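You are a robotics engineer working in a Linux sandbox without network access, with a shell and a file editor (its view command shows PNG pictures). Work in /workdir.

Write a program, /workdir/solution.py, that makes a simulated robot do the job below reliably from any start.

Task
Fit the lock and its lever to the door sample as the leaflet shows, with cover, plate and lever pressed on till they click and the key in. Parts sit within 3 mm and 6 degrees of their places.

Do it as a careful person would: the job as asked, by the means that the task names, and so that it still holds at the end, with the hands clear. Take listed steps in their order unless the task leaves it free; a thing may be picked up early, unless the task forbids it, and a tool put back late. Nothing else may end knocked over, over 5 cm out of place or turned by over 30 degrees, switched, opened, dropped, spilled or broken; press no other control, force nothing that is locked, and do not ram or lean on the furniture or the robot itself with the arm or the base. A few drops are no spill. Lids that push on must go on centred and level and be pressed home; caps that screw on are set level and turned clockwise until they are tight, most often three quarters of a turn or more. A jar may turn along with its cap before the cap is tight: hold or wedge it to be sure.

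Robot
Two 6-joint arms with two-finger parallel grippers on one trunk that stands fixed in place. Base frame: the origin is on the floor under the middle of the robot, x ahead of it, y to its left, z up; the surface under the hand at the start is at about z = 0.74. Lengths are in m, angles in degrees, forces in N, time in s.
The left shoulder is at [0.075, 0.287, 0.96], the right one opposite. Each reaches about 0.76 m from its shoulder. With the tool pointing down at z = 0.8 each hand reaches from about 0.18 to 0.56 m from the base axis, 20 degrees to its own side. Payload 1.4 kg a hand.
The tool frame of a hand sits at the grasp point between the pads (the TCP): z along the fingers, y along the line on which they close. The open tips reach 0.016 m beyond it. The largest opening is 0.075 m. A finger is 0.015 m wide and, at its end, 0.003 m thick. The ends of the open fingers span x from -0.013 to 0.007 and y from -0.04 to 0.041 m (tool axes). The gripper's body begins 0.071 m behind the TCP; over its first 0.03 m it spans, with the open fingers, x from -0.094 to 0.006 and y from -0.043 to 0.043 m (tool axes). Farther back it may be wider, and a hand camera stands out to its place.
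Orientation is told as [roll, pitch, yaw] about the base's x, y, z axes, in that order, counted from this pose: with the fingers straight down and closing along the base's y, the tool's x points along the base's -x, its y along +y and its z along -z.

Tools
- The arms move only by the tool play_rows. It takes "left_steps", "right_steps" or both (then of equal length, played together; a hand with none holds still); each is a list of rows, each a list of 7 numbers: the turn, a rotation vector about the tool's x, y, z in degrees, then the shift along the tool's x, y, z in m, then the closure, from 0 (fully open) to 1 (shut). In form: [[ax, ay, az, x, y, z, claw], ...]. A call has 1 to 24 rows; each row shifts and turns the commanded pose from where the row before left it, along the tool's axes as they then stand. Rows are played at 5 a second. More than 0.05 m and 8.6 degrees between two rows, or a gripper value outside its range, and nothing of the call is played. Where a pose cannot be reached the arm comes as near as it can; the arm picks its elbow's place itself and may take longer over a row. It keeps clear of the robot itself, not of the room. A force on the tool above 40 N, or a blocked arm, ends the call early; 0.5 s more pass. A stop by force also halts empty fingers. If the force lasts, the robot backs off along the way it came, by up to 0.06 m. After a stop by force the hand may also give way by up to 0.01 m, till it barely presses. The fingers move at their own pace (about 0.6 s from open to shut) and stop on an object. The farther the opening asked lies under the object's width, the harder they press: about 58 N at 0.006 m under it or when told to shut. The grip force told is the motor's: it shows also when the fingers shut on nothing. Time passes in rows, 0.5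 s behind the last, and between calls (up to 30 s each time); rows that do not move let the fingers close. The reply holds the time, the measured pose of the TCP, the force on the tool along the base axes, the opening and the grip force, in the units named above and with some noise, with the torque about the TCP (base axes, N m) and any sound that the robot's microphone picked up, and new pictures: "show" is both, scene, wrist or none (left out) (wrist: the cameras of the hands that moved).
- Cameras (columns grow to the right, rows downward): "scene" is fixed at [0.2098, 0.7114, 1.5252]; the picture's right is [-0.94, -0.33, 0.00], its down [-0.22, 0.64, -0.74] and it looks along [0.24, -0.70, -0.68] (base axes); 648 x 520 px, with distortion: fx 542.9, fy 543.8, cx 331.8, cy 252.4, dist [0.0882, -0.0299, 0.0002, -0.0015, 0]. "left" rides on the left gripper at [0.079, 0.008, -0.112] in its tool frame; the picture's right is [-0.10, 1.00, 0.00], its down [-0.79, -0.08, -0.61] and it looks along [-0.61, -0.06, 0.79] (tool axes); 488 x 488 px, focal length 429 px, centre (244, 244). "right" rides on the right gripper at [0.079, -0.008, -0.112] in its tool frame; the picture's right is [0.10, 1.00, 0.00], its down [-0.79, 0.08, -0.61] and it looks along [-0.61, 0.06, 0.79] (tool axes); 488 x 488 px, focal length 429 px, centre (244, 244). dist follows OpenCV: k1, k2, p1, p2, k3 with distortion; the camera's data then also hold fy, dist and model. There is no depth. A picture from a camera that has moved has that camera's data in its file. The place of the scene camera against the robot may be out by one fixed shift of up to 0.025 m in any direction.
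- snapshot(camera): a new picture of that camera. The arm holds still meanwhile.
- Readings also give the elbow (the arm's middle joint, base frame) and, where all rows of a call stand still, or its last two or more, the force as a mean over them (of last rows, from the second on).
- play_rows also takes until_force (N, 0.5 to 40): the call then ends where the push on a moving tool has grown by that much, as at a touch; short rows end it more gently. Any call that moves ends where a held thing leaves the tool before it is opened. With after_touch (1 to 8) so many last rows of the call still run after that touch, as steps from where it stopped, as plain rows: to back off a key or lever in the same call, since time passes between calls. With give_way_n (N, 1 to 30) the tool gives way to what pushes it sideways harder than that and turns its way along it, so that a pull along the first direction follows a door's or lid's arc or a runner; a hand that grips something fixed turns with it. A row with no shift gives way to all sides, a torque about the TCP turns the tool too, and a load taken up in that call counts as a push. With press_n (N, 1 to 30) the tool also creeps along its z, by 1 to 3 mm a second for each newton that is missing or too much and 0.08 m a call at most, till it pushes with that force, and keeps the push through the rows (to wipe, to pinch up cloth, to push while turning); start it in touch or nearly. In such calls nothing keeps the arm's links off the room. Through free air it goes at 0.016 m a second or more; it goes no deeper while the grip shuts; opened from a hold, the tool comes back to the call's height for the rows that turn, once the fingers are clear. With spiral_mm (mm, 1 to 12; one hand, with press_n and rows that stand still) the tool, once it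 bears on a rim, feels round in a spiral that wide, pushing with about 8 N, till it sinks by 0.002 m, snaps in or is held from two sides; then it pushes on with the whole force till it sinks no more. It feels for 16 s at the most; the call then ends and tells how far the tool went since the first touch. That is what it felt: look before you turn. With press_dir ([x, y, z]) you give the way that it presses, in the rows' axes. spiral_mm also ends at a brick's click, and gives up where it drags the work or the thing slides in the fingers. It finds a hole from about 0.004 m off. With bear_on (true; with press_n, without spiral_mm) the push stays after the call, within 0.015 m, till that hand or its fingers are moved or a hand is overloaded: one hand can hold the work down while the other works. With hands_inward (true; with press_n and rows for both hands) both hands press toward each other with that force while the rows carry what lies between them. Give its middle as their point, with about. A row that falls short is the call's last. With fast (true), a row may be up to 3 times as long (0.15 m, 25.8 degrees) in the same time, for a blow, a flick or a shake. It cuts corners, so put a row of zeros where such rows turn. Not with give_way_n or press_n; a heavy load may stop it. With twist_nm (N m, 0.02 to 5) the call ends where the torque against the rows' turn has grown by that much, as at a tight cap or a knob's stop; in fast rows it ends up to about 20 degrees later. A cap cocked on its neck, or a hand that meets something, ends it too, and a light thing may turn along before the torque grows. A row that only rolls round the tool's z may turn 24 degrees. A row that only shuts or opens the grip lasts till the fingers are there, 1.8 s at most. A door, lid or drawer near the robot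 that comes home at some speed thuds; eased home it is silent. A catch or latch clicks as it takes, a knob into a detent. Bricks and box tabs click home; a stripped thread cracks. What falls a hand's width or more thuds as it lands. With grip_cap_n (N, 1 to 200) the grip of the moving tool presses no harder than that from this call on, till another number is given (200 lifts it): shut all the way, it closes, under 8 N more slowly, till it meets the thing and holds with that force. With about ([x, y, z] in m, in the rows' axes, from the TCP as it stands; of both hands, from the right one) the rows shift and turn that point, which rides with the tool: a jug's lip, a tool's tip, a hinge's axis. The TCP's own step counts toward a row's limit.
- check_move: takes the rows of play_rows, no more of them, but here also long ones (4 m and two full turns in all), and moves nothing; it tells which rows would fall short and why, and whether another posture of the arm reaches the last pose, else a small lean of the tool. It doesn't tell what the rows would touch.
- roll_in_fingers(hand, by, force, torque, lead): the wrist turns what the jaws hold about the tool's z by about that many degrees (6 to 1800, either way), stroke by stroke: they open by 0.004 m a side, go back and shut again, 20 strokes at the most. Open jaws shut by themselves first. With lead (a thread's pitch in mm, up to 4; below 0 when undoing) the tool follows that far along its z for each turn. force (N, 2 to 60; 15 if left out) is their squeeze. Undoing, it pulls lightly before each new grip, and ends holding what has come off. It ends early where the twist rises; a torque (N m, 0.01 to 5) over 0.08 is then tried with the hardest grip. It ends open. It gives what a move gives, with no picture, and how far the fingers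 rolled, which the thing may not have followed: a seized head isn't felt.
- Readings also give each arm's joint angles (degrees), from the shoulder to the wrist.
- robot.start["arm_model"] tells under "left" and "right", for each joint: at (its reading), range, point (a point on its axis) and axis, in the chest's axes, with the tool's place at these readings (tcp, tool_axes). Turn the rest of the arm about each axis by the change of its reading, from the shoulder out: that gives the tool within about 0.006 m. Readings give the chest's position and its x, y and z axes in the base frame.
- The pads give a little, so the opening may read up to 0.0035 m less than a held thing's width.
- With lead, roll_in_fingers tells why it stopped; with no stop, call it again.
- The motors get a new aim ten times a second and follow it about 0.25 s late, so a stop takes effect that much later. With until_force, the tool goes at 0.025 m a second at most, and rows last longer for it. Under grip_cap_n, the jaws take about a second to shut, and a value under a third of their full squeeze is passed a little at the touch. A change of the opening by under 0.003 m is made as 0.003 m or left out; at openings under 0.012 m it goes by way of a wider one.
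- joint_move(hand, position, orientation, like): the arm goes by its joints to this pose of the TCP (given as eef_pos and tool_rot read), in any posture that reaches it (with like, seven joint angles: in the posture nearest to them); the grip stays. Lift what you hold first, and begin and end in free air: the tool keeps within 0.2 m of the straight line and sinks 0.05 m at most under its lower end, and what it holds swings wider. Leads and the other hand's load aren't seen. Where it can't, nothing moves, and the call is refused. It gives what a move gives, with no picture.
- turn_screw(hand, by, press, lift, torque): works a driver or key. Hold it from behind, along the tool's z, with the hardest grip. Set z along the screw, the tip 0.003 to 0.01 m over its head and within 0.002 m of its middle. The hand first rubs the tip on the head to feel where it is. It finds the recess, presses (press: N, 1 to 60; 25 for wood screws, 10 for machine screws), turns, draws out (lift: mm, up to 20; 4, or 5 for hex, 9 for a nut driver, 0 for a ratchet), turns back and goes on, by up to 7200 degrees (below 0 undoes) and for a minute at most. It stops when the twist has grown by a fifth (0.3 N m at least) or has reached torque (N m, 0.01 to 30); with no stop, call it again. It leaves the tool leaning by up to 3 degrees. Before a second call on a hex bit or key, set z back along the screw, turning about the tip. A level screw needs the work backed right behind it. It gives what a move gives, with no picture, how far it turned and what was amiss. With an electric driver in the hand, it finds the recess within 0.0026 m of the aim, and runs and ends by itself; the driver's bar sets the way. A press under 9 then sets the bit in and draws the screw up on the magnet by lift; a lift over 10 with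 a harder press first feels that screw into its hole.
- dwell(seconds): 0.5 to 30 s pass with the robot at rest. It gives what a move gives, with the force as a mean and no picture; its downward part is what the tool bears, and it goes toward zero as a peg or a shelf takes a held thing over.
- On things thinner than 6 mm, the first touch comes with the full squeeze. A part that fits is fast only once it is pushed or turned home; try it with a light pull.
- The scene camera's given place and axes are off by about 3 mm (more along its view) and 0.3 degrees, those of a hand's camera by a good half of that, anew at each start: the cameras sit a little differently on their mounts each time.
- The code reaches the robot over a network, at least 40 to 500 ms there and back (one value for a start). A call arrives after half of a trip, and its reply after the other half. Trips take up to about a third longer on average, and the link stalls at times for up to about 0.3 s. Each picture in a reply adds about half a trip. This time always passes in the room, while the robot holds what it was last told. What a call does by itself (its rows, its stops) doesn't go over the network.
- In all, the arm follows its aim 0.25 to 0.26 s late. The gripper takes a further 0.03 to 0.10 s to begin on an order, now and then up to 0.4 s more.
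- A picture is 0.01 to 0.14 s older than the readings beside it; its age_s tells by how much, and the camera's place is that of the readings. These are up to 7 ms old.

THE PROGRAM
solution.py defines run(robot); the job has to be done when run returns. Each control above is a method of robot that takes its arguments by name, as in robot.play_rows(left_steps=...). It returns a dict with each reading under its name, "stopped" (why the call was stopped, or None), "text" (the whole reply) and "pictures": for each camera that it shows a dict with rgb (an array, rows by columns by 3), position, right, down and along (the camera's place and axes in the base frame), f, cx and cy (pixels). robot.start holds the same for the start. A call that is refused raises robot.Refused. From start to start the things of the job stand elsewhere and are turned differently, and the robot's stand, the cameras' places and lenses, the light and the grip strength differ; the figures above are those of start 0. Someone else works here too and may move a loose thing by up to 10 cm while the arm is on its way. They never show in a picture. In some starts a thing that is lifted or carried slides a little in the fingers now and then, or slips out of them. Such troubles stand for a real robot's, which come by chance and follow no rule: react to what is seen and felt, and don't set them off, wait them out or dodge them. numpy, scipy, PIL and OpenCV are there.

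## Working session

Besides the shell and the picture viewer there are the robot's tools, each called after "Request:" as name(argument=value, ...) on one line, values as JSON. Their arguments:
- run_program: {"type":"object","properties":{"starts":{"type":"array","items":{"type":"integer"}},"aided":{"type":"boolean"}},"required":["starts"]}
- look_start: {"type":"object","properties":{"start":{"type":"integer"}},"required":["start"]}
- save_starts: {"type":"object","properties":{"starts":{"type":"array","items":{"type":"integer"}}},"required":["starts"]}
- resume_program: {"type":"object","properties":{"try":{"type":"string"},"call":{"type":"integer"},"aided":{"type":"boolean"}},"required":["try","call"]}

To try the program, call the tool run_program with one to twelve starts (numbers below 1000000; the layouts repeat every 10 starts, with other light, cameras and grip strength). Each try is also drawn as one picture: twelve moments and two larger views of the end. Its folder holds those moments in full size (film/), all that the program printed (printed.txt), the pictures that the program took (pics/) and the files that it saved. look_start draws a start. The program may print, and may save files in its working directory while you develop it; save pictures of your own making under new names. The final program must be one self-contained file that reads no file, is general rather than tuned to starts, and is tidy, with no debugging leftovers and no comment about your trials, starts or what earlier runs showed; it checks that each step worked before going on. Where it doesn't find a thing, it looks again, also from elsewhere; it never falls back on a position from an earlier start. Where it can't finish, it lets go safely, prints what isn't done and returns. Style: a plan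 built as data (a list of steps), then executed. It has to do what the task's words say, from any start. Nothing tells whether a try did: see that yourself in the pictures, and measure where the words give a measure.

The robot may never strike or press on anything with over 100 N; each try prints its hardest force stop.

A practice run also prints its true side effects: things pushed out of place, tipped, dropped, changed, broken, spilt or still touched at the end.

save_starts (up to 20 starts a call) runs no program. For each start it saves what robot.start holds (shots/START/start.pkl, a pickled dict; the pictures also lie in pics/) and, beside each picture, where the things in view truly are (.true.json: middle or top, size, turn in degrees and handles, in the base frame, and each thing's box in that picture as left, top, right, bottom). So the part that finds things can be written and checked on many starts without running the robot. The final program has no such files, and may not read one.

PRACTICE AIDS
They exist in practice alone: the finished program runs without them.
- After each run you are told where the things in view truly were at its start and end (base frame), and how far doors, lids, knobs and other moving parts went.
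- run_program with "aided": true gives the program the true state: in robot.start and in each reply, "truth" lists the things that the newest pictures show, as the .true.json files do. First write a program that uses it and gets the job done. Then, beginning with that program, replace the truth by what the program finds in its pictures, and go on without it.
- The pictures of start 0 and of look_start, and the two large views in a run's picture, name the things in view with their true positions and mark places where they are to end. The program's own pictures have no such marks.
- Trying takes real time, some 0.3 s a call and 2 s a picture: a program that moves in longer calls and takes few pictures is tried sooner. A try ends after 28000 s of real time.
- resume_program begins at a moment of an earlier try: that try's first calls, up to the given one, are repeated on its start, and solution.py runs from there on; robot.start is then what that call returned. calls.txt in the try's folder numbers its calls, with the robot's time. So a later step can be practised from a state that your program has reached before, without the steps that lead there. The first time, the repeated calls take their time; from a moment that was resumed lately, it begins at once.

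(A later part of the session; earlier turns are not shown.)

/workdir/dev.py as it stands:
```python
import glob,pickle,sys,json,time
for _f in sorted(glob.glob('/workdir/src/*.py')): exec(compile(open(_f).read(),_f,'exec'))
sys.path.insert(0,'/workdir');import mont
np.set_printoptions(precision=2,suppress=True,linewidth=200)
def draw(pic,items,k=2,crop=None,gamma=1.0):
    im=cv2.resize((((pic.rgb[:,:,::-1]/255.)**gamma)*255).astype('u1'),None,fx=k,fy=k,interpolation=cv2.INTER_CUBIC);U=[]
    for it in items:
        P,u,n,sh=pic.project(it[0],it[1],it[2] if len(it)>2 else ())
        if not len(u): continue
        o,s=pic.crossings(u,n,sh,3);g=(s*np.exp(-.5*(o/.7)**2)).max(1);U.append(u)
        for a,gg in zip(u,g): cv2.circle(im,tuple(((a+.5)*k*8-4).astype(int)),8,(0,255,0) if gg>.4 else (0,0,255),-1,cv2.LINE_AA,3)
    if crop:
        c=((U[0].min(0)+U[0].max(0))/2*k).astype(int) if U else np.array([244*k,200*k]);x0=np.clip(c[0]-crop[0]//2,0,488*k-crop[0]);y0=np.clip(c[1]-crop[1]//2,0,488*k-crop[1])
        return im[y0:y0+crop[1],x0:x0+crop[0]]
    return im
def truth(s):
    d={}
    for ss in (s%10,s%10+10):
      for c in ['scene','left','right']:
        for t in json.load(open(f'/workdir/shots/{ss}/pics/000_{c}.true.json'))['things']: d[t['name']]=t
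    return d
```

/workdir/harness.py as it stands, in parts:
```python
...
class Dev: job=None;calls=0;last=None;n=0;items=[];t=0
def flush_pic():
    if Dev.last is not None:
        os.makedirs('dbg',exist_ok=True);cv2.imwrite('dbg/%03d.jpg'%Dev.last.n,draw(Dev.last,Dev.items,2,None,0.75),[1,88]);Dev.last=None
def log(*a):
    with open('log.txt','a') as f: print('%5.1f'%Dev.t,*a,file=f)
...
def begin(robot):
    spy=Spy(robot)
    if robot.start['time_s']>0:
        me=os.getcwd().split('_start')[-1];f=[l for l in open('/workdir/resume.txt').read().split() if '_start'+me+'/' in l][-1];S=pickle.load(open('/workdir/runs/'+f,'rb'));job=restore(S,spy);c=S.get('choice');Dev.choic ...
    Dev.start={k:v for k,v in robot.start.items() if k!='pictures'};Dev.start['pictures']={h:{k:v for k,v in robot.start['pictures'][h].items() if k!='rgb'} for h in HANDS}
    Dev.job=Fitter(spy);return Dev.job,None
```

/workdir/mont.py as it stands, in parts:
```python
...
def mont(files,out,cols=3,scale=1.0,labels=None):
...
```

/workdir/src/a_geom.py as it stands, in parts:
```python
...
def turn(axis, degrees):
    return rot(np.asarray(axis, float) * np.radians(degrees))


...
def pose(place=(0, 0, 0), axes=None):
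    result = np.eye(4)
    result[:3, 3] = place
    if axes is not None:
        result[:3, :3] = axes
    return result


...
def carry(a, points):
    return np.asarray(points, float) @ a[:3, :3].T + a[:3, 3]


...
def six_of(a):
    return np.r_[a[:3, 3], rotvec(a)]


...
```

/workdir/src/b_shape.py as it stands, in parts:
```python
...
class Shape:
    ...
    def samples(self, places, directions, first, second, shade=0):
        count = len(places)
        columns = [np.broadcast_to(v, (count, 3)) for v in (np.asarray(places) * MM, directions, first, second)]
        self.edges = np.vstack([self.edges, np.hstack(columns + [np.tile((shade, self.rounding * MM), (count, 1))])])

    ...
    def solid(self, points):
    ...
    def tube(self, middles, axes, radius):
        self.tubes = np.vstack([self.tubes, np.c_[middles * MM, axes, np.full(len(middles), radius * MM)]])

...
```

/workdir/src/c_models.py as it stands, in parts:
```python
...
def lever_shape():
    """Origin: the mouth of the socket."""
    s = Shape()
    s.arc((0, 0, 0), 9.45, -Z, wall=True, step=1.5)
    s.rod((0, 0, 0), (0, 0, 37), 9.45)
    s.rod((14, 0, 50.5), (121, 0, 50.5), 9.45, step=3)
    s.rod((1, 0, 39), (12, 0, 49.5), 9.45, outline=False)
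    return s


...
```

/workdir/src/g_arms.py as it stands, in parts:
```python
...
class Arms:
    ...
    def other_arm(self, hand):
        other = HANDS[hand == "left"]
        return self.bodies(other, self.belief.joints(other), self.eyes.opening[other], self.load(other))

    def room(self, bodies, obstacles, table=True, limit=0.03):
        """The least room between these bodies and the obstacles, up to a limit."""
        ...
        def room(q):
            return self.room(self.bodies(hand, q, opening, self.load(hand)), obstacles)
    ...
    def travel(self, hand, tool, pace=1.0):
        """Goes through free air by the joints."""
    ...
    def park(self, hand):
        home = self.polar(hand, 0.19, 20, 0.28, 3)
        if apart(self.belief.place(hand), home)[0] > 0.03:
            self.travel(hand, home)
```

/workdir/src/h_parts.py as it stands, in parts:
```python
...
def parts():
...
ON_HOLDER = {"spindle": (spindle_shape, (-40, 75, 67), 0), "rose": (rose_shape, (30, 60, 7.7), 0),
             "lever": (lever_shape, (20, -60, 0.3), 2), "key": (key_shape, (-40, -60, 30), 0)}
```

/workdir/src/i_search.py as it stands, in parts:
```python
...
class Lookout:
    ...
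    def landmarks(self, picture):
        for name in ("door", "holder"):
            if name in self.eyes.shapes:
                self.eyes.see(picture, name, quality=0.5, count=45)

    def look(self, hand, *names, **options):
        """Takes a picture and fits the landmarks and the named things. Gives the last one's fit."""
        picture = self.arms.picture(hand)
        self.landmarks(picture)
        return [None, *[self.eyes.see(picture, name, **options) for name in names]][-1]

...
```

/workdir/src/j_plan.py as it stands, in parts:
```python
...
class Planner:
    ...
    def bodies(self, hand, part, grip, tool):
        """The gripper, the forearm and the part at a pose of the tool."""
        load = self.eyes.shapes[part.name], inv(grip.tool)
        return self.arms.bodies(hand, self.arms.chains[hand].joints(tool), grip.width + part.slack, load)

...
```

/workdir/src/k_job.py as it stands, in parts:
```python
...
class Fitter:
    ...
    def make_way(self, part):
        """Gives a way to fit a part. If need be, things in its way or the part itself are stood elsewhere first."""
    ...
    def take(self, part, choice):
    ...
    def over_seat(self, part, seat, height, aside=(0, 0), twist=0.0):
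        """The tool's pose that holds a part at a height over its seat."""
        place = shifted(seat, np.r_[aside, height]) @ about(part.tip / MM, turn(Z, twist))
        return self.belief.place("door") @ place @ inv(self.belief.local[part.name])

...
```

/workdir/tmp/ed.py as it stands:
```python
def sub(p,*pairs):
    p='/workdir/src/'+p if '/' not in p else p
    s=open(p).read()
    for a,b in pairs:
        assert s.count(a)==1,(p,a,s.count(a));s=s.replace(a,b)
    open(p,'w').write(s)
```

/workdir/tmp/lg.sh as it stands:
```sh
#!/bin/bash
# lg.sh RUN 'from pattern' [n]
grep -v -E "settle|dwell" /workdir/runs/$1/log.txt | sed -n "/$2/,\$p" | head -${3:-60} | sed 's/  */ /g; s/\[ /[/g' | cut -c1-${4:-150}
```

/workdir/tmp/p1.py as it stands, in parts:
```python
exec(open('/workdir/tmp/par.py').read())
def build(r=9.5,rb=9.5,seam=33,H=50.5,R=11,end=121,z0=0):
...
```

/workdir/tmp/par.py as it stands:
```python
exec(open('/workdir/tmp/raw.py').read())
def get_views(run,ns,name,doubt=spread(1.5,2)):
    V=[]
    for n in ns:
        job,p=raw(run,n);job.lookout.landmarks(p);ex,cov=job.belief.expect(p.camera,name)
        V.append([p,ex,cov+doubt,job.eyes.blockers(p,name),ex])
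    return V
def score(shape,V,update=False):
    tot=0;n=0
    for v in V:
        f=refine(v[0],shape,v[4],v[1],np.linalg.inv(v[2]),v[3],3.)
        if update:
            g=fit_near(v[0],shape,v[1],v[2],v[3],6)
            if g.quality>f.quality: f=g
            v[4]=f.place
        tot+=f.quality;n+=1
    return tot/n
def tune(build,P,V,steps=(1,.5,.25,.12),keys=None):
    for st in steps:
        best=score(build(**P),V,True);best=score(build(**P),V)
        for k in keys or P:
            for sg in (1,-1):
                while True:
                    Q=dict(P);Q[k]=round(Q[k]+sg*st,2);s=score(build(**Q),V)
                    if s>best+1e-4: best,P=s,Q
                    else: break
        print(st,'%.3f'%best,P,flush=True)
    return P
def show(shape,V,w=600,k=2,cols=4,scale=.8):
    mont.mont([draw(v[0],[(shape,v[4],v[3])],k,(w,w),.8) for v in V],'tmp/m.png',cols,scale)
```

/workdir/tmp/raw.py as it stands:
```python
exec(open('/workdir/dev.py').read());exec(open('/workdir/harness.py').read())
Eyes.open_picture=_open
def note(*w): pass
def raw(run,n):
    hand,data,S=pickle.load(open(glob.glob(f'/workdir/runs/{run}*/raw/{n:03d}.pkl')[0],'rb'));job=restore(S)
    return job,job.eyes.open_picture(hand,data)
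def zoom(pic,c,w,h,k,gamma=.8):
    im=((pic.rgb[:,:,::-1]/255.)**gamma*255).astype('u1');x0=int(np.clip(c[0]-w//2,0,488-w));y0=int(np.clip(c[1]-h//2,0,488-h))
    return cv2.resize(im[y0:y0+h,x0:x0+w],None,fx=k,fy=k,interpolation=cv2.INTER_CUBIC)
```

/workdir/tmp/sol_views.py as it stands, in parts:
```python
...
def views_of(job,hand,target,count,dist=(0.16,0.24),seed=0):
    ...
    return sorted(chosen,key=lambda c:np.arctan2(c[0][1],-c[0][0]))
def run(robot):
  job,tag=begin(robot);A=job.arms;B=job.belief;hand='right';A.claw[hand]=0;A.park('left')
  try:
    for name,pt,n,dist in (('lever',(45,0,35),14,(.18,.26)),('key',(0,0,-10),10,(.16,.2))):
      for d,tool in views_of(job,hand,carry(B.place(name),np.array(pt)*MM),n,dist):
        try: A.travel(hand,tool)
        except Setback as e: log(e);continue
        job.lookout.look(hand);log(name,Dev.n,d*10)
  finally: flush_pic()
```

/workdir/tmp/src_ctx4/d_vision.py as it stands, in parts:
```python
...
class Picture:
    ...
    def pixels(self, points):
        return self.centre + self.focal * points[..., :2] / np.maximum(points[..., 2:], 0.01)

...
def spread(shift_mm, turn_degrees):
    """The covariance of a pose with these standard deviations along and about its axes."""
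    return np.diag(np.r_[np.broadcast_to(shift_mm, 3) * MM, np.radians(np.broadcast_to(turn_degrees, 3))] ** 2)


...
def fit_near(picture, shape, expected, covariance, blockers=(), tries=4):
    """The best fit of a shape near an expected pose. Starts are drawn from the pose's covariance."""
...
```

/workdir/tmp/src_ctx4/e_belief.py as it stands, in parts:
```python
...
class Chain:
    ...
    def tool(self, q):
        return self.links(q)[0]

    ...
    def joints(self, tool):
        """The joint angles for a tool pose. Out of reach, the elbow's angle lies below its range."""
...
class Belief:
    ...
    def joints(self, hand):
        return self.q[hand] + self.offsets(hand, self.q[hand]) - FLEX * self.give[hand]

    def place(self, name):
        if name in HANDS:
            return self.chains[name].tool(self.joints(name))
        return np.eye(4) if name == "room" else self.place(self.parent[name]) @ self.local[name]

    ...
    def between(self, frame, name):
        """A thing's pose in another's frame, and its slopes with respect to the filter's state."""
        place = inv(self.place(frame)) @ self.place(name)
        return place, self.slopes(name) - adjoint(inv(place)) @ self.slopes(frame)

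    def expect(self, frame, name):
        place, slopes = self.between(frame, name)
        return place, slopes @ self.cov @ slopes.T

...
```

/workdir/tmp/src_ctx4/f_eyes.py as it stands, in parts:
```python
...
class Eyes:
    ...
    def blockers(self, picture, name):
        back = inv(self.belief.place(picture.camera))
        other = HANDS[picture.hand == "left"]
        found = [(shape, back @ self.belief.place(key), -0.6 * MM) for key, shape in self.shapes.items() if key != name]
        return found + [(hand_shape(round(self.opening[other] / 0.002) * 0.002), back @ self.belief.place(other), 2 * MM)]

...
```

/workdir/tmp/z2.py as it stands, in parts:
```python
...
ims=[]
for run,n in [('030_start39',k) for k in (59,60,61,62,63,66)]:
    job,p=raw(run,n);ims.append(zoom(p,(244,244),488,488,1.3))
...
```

View /workdir/tmp/m.png

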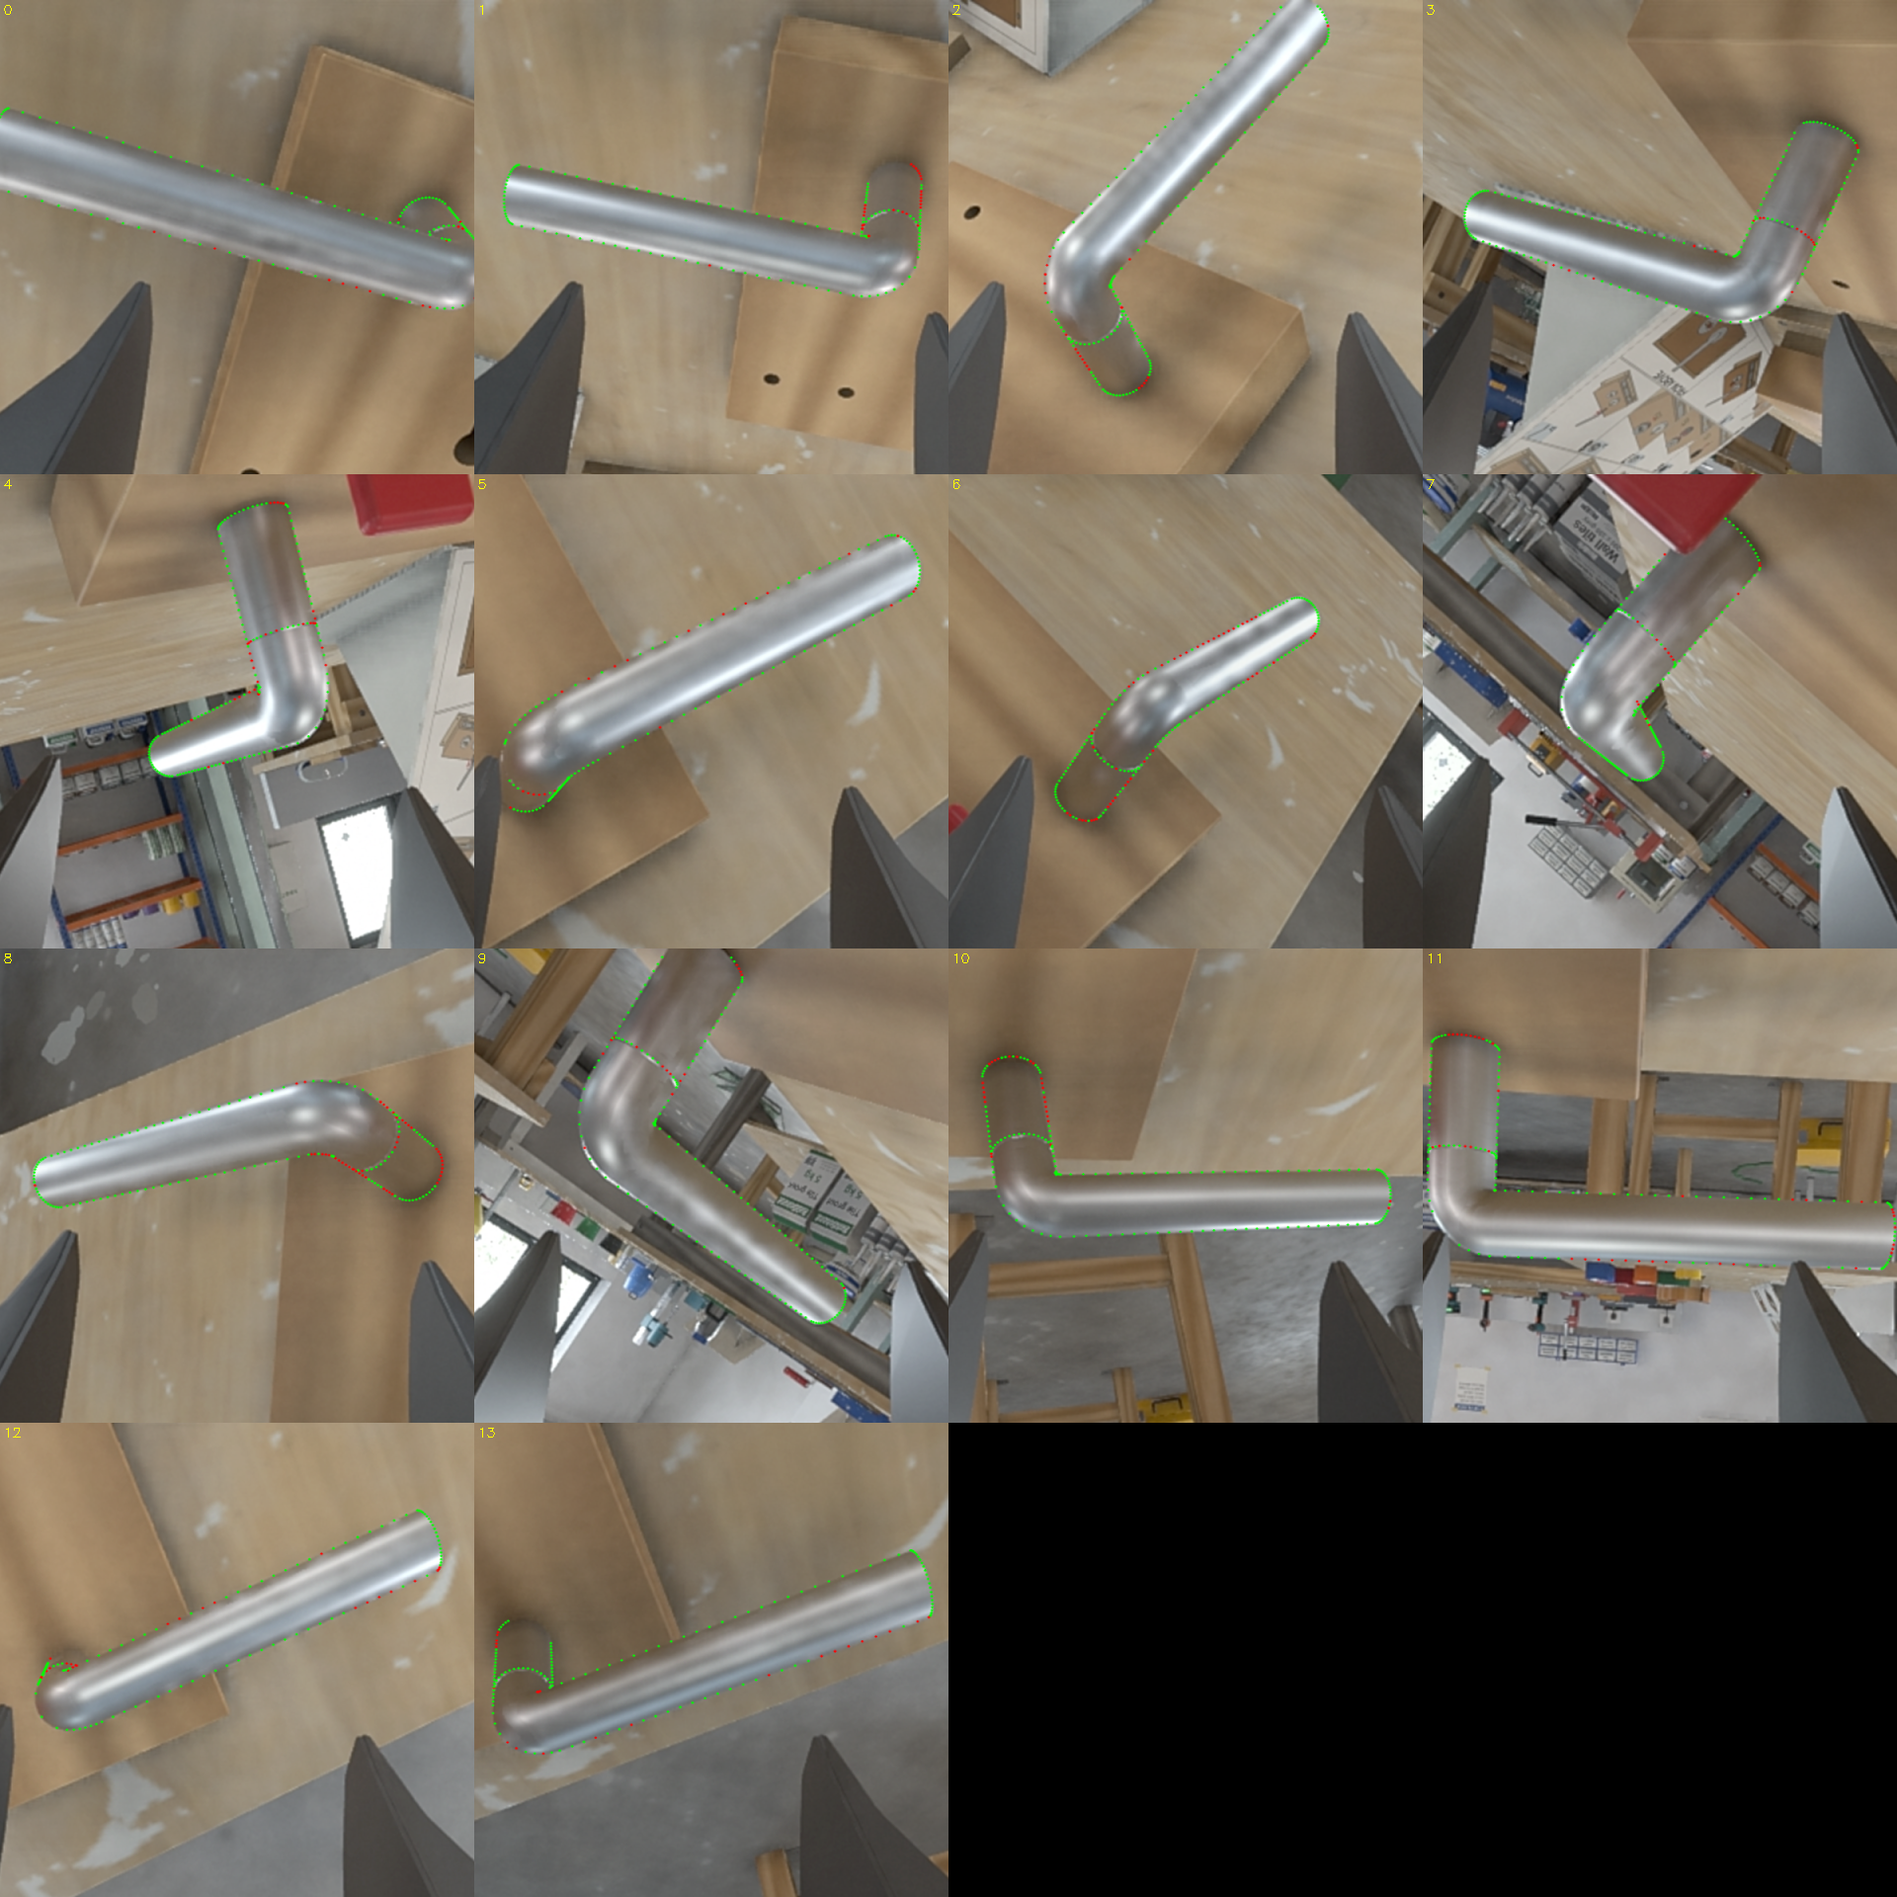

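```bash
cd /workdir && python - <<'E'
exec(open('/workdir/tmp/ed.py').read())
sub('src/c_models.py',
('''    s.arc((0, 0, 0), 9.45, -Z, wall=True, step=1.5)
    s.rod((0, 0, 0), (0, 0, 37), 9.45)
    s.rod((14, 0, 50.5), (121, 0, 50.5), 9.45, step=3)
    s.rod((1, 0, 39), (12, 0, 49.5), 9.45, outline=False)
''','''    s.arc((0, 0, 0), 9.5, -Z, wall=True, step=1.0)
    s.rod((0, 0, 0), (0, 0, 40.4), 9.5)
    angles = np.radians(np.arange(0, 360, 9))[:, None]
    out = np.cos(angles) * X + np.sin(angles) * Y
    s.samples(9.5 * out + 30.3 * Z, np.cross(Z, out), out, out)
    angles = np.radians(np.arange(7.5, 90, 15))[:, None]
    s.tube((10, 0, 40.4) + 10 * (np.sin(angles) * Z - np.cos(angles) * X), np.cos(angles) * Z + np.sin(angles) * X, 9.5)
    s.solid([(x, y, z) for y in (-7, 7) for x, z in ((-5, 40), (5, 40), (10, 45), (10, 55), (0, 49))])
    s.rod((10, 0, 50.4), (122.2, 0, 50.4), 9.5, step=4)
    s.arc((122.2, 0, 50.4), 9.5, X, wall=True, step=1.0)
'''))
sub('src/h_parts.py',('(20, -60, 0.3), 2)','(19.7, -60, 0), 2.2)'))
E
cat > tmp/p2.py <<'E'
exec(open('/workdir/tmp/par.py').read())
ims=[]
for run,ns,ck in (('030_start39',range(59,66),62),('030_start37',range(67,74),70)):
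  for n in ns:
    job,p=raw(run,n);B=job.belief
    if n<ck: B.put('lever','holder',pose(np.array((19.7,-60,0))*MM,turn(Y,2.2)),spread(.4,(.7,.4,1.5)))
    else:
        g=[g for g in job.parts['lever'].grips if abs(g.tool[0,2]-(.57 if run[-1]=='9' else .5))<.02 and g.tool[0,0]<0][0];B.put('lever',p.hand,inv(g.tool),spread(1.5,2))
    job.lookout.landmarks(p);ex,cov=B.expect(p.camera,'lever');bl=job.eyes.blockers(p,'lever');sh=lever_shape()
    f=fit_near(p,sh,ex,2*cov+spread(.5,.3),bl)
    print(n,f,np.round(six_of(inv(ex)@f.place)*np.r_[[1e3]*3,[57.3]*3],1),'sd',np.round(np.sqrt(np.diag(np.linalg.inv(f.information+np.linalg.inv(spread(100,100)))))*np.r_[[1e3]*3,[57.3]*3],1))
    ims.append(draw(p,[(sh,f.place,bl)],2,(400,700),.8))
mont.mont(ims,'tmp/m.png',7,.68)
ims=[]
for n in range(73,83):
    job,p=raw('032',n);job.lookout.landmarks(p);P=job.belief.between(p.camera,'key')[0];ims.append(zoom(p,p.pixels(carry(P,np.array((0,0,-12))*MM)),120,120,3))
for n in range(67,80):
  try:
    job,p=raw('030_start39',n);P=job.belief.between(p.camera,'key')[0];ims.append(zoom(p,p.pixels(carry(P,np.array((0,0,-25))*MM)),180,180,2))
  except Exception: pass
mont.mont(ims,'tmp/m2.png',5,1)
E
python tmp/p2.py
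```

```text
59 0.45/104 [0.9 0.1 0.  0.4 0.1 0.1] sd [1.8 0.8 2.5 1.1 1.4 0.1]
60 0.57/180 [ 1.7 -0.5 -0.   0.  -0.4 -0.3] sd [0.7 0.2 0.5 0.2 0.2 0.1]
61 0.70/177 [ 2.2 -0.2 -0.2  0.2 -0.4 -0.1] sd [0.6 0.1 0.4 0.2 0.1 0.1]
62 0.75/114 [ 2.   0.1 -0.2  0.7 -9.1  0.3] sd [0.6 0.2 0.4 0.3 0.2 0.1]
63 0.55/111 [ 3.9  0.1 -2.2 -0.2 -6.2 -1. ] sd [0.7 0.2 0.4 0.3 0.2 0.2]
64 0.72/114 [ 1.3  0.   0.2  0.5 -8.8  0.3] sd [0.6 0.2 0.4 0.3 0.2 0.1]
65 0.56/115 [ 2.1 -0.  -0.3  0.5 -9.3 -1. ] sd [0.6 0.2 0.5 0.3 0.2 0.2]
67 0.53/110 [-0.1 -2.2  0.6 -0.6  0.1  0.1] sd [1.5 0.6 1.8 0.9 0.9 0.2]
68 0.56/180 [ 0.6 -1.8  0.4 -0.5 -0.2 -0. ] sd [0.8 0.2 0.5 0.2 0.2 0.1]
69 0.69/178 [ 0.1 -0.1  0.5 -0.1 -0.   0.1] sd [0.5 0.1 0.3 0.1 0.1 0.1]
70 0.44/102 [-1.3  2.5  1.5  1.1  0.7  1.2] sd [0.8 0.2 0.5 0.4 0.2 0.2]
71 0.41/103 [-0.4  2.3  0.2  0.7  0.2  1.1] sd [0.9 0.2 0.5 0.4 0.2 0.2]
72 0.42/105 [-0.9  3.5  1.   5.4  0.6  1.2] sd [0.9 0.2 0.5 0.4 0.2 0.2]
73 0.44/103 [0.1 3.3 2.3 5.5 1.4 1.4] sd [0.9 0.2 0.5 0.4 0.2 0.2]
```

View /workdir/tmp/m.png

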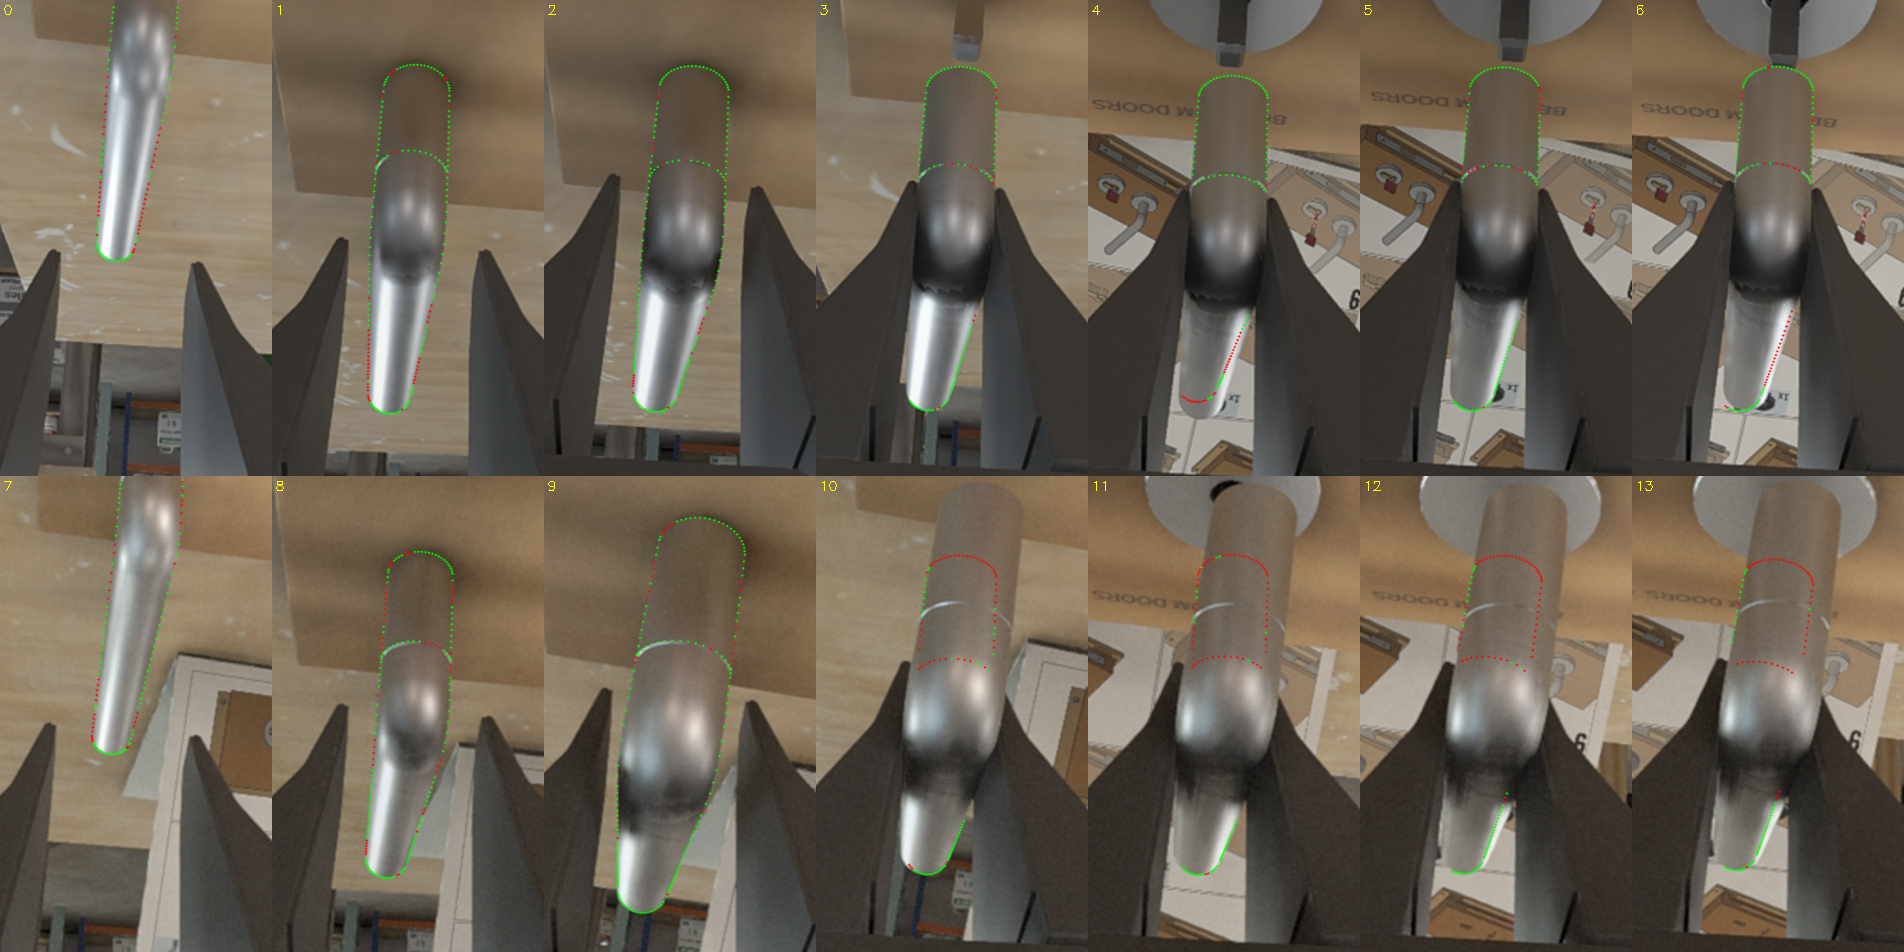

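View /workdir/tmp/m2.png

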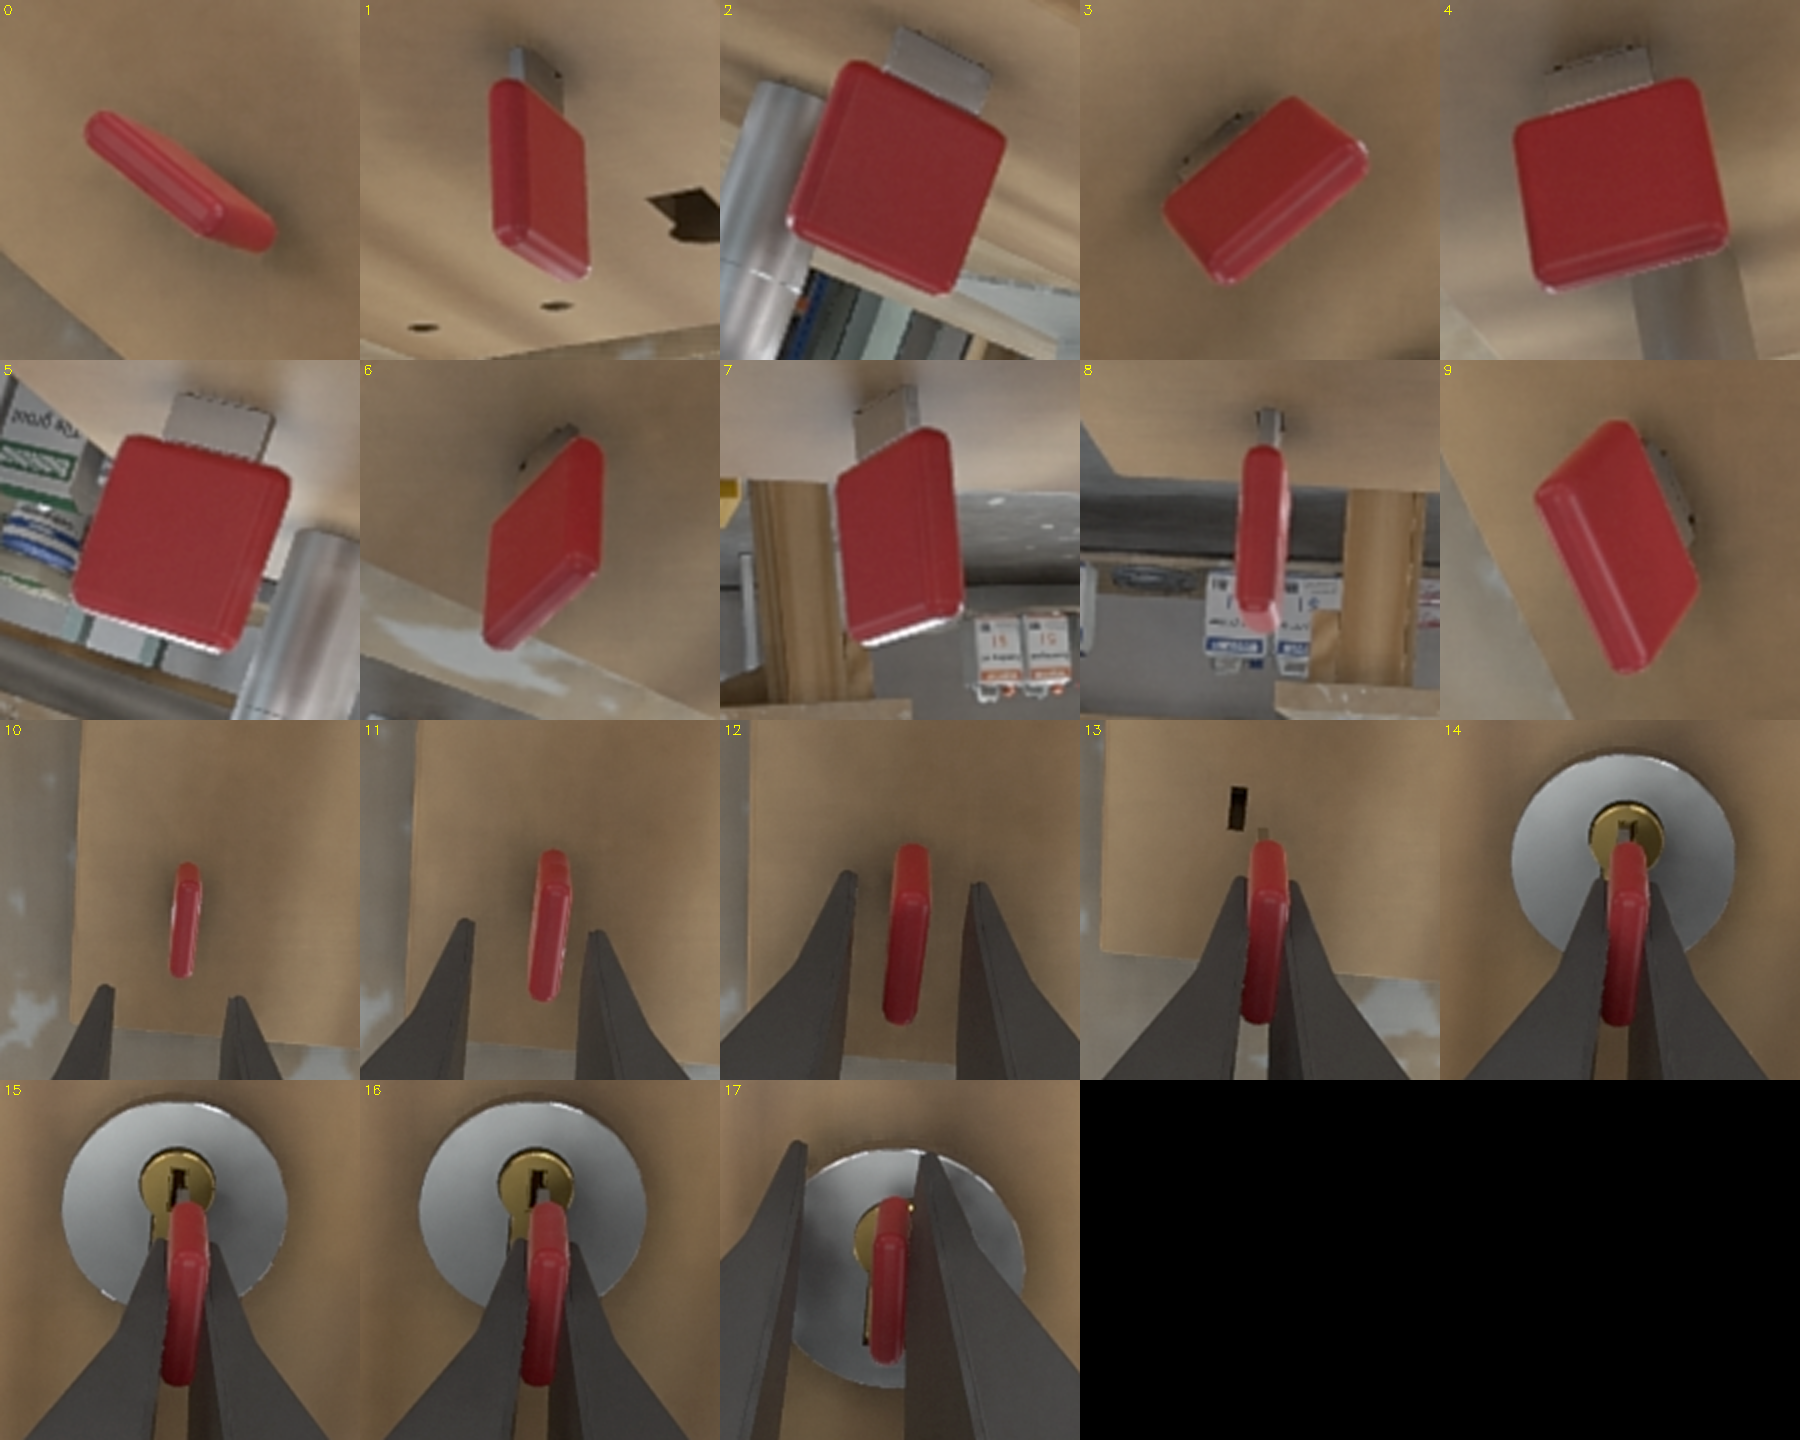

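```bash
cd /workdir && python - <<'E'
s=open('tmp/sol_views.py').read()
i=s.index('def run(')
s=s[:i]+'''def run(robot):
  job,tag=begin(robot);A=job.arms;B=job.belief;hand='right';A.claw[hand]=0;A.park('left')
  def tour(hand,name,pt,n,dist):
      for d,tool in views_of(job,hand,carry(B.place(name),np.array(pt)*MM),n,dist):
        if A.room(A.bodies(hand,A.chains[hand].joints(tool),.075,None),A.other_arm(hand),False)<.02: continue
        try: A.travel(hand,tool)
        except Setback as e: log(e);continue
        job.lookout.look(hand);log(name,Dev.n,d*10)
  try:
    tour('right','plate',(0,10,0),9,(.15,.19))
    part=job.parts['key'];c=job.make_way(part);job.take(part,c)
    A.travel('right',job.over_seat(part,c.goal,0.07))
    A.claw['left']=0
    T=carry(B.place('key'),np.array((0,0,-40))*MM)
    for d,tool in views_of(job,'left',T,14,(.15,.19)):
        if d[2]>.5 or A.room(A.bodies('left',A.chains['left'].joints(tool),.075,None),A.other_arm('left'),False)<.015: continue
        try: A.travel('left',tool)
        except Setback as e: log(e);continue
        job.lookout.look('left');log('key',Dev.n,d*10)
  finally: flush_pic()
'''
open('solution.py','w').write(s)
E
```

```text
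(no output)
```

Request:
resume_program(try="030_start39", call=234)

```text
start 39: the program ran to its end; ended at 553 s after 36 calls; force stops 0; side effects: dl key is still touched; picture: runs/033_start39/film.png
truly, at the start (base frame, m): mortise lock middle [0.617, 0.296, 0.771], turned -73.0 degrees; lock cylinder middle [0.466, -0.273, 0.774], turned 47.0 degrees; square spindle middle [0.42, -0.342, 0.791], turned -94.0 degrees; handle rose middle [0.489, -0.362, 0.769], turned -94.0 degrees; door key middle [0.411, -0.476, 0.772], turned -94.0 degrees; rose cover middle [0.346, 0.144, 0.745], turned -120.0 degrees; keyhole plate middle [0.362, 0.005, 0.744], turned -51.0 degrees; door lever middle [0.527, -0.485, 0.798], turned -94.0 degrees; fittings holder middle [0.455, -0.419, 0.768], turned -94.0 degrees
truly, at the end (base frame, m): mortise lock middle [0.509, -0.055, 0.786], turned -90.0 degrees; lock cylinder middle [0.529, -0.105, 0.786], turned -89.0 degrees; square spindle middle [0.529, -0.025, 0.798], turned -90.0 degrees; handle rose middle [0.53, -0.025, 0.806], turned -90.0 degrees; door key middle [0.529, -0.093, 0.886], turned -91.0 degrees; rose cover middle [0.53, -0.025, 0.812], turned -168.0 degrees; keyhole plate middle [0.53, -0.105, 0.812], turned -90.0 degrees; door lever middle [0.527, -0.485, 0.798], turned -94.0 degrees; door lock leaflet middle [0.776, -0.123, 0.873], turned -107.0 degrees; drain grate middle [0.431, 0.485, 0.76], turned -90.0 degrees; grate rest middle [0.431, 0.485, 0.749], turned -90.0 degrees; fittings holder middle [0.455, -0.419, 0.768], turned -94.0 degrees; drain frame middle [0.435, 0.615, 0.76], turned -90.0 degrees; dip tube middle [0.535, 0.482, 0.761], turned -90.0 degrees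; lock rest middle [0.629, 0.3, 0.752], turned -73.0 degrees
```

```bash
cd /workdir; tmp/lg.sh 033_start39 . 70 110 | grep -v "door\|holder"; python - <<'E'
exec(open('/workdir/tmp/raw.py').read())
ims=[]
for f in sorted(glob.glob('runs/033_start39/raw/*.pkl')):
    n=int(f[-7:-4]);job,p=raw('033',n)
    if p.hand=='left': P=job.belief.between(p.camera,'key')[0];c=p.pixels(carry(P,np.array((0,0,-35))*MM));ims.append(zoom(p,c,200,200,3))
    elif n<68: P=job.belief.between(p.camera,'plate')[0];c=p.pixels(carry(P,np.array((0,0,0))*MM));ims.append(zoom(p,c,200,200,3))
mont.mont(ims,'tmp/m.png',4,.8)
E
```

```text
481.6 plate 59 [1.67 -3.19 9.33]
485.3 plate 60 [0.86 -7.53 6.53]
490.8 plate 61 [-4.56 -8.13 3.62]
495.0 plate 62 [-6.98 -4.41 5.64]
501.6 plate 63 [-4.53 -1.97 8.69]
506.9 plate 64 [-9.35 -0.66 3.49]
511.7 plate 65 [-7.38 3.94 5.48]
516.3 plate 66 [-3.42 5.68 7.48]
522.2 plate 67 [-1. 1.69 9.8 ]
522.2 TAKE key right 13.423405267121588 [0. 1.7 -9.8] 0.005200000000000001
528.9 pic 68 r key 0.69/71 s1 [-0. -0.3 -0.3 -0.9 0.9 -0.2]
531.9 pic 69 r key 0.67/84 s4 [-0. -0.1 -0.8 -0.9 -1. 0.5]
539.9 pic 70 r key 0.65/87 s3 [0.6 -0.3 -0.6 -0.7 -0.1 -0.1]
542.9 closed 4.8999999999999995 5.2
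545.5 weight 1.8888867076152764
545.5 pic 71 r key 0.72/48 s2 [-1.4 -0.1 -0.8 1. 0.1 0.8]
545.5 in hand [0.4 -0.1 -0.4 -0.2 -0.5 0.7]
```

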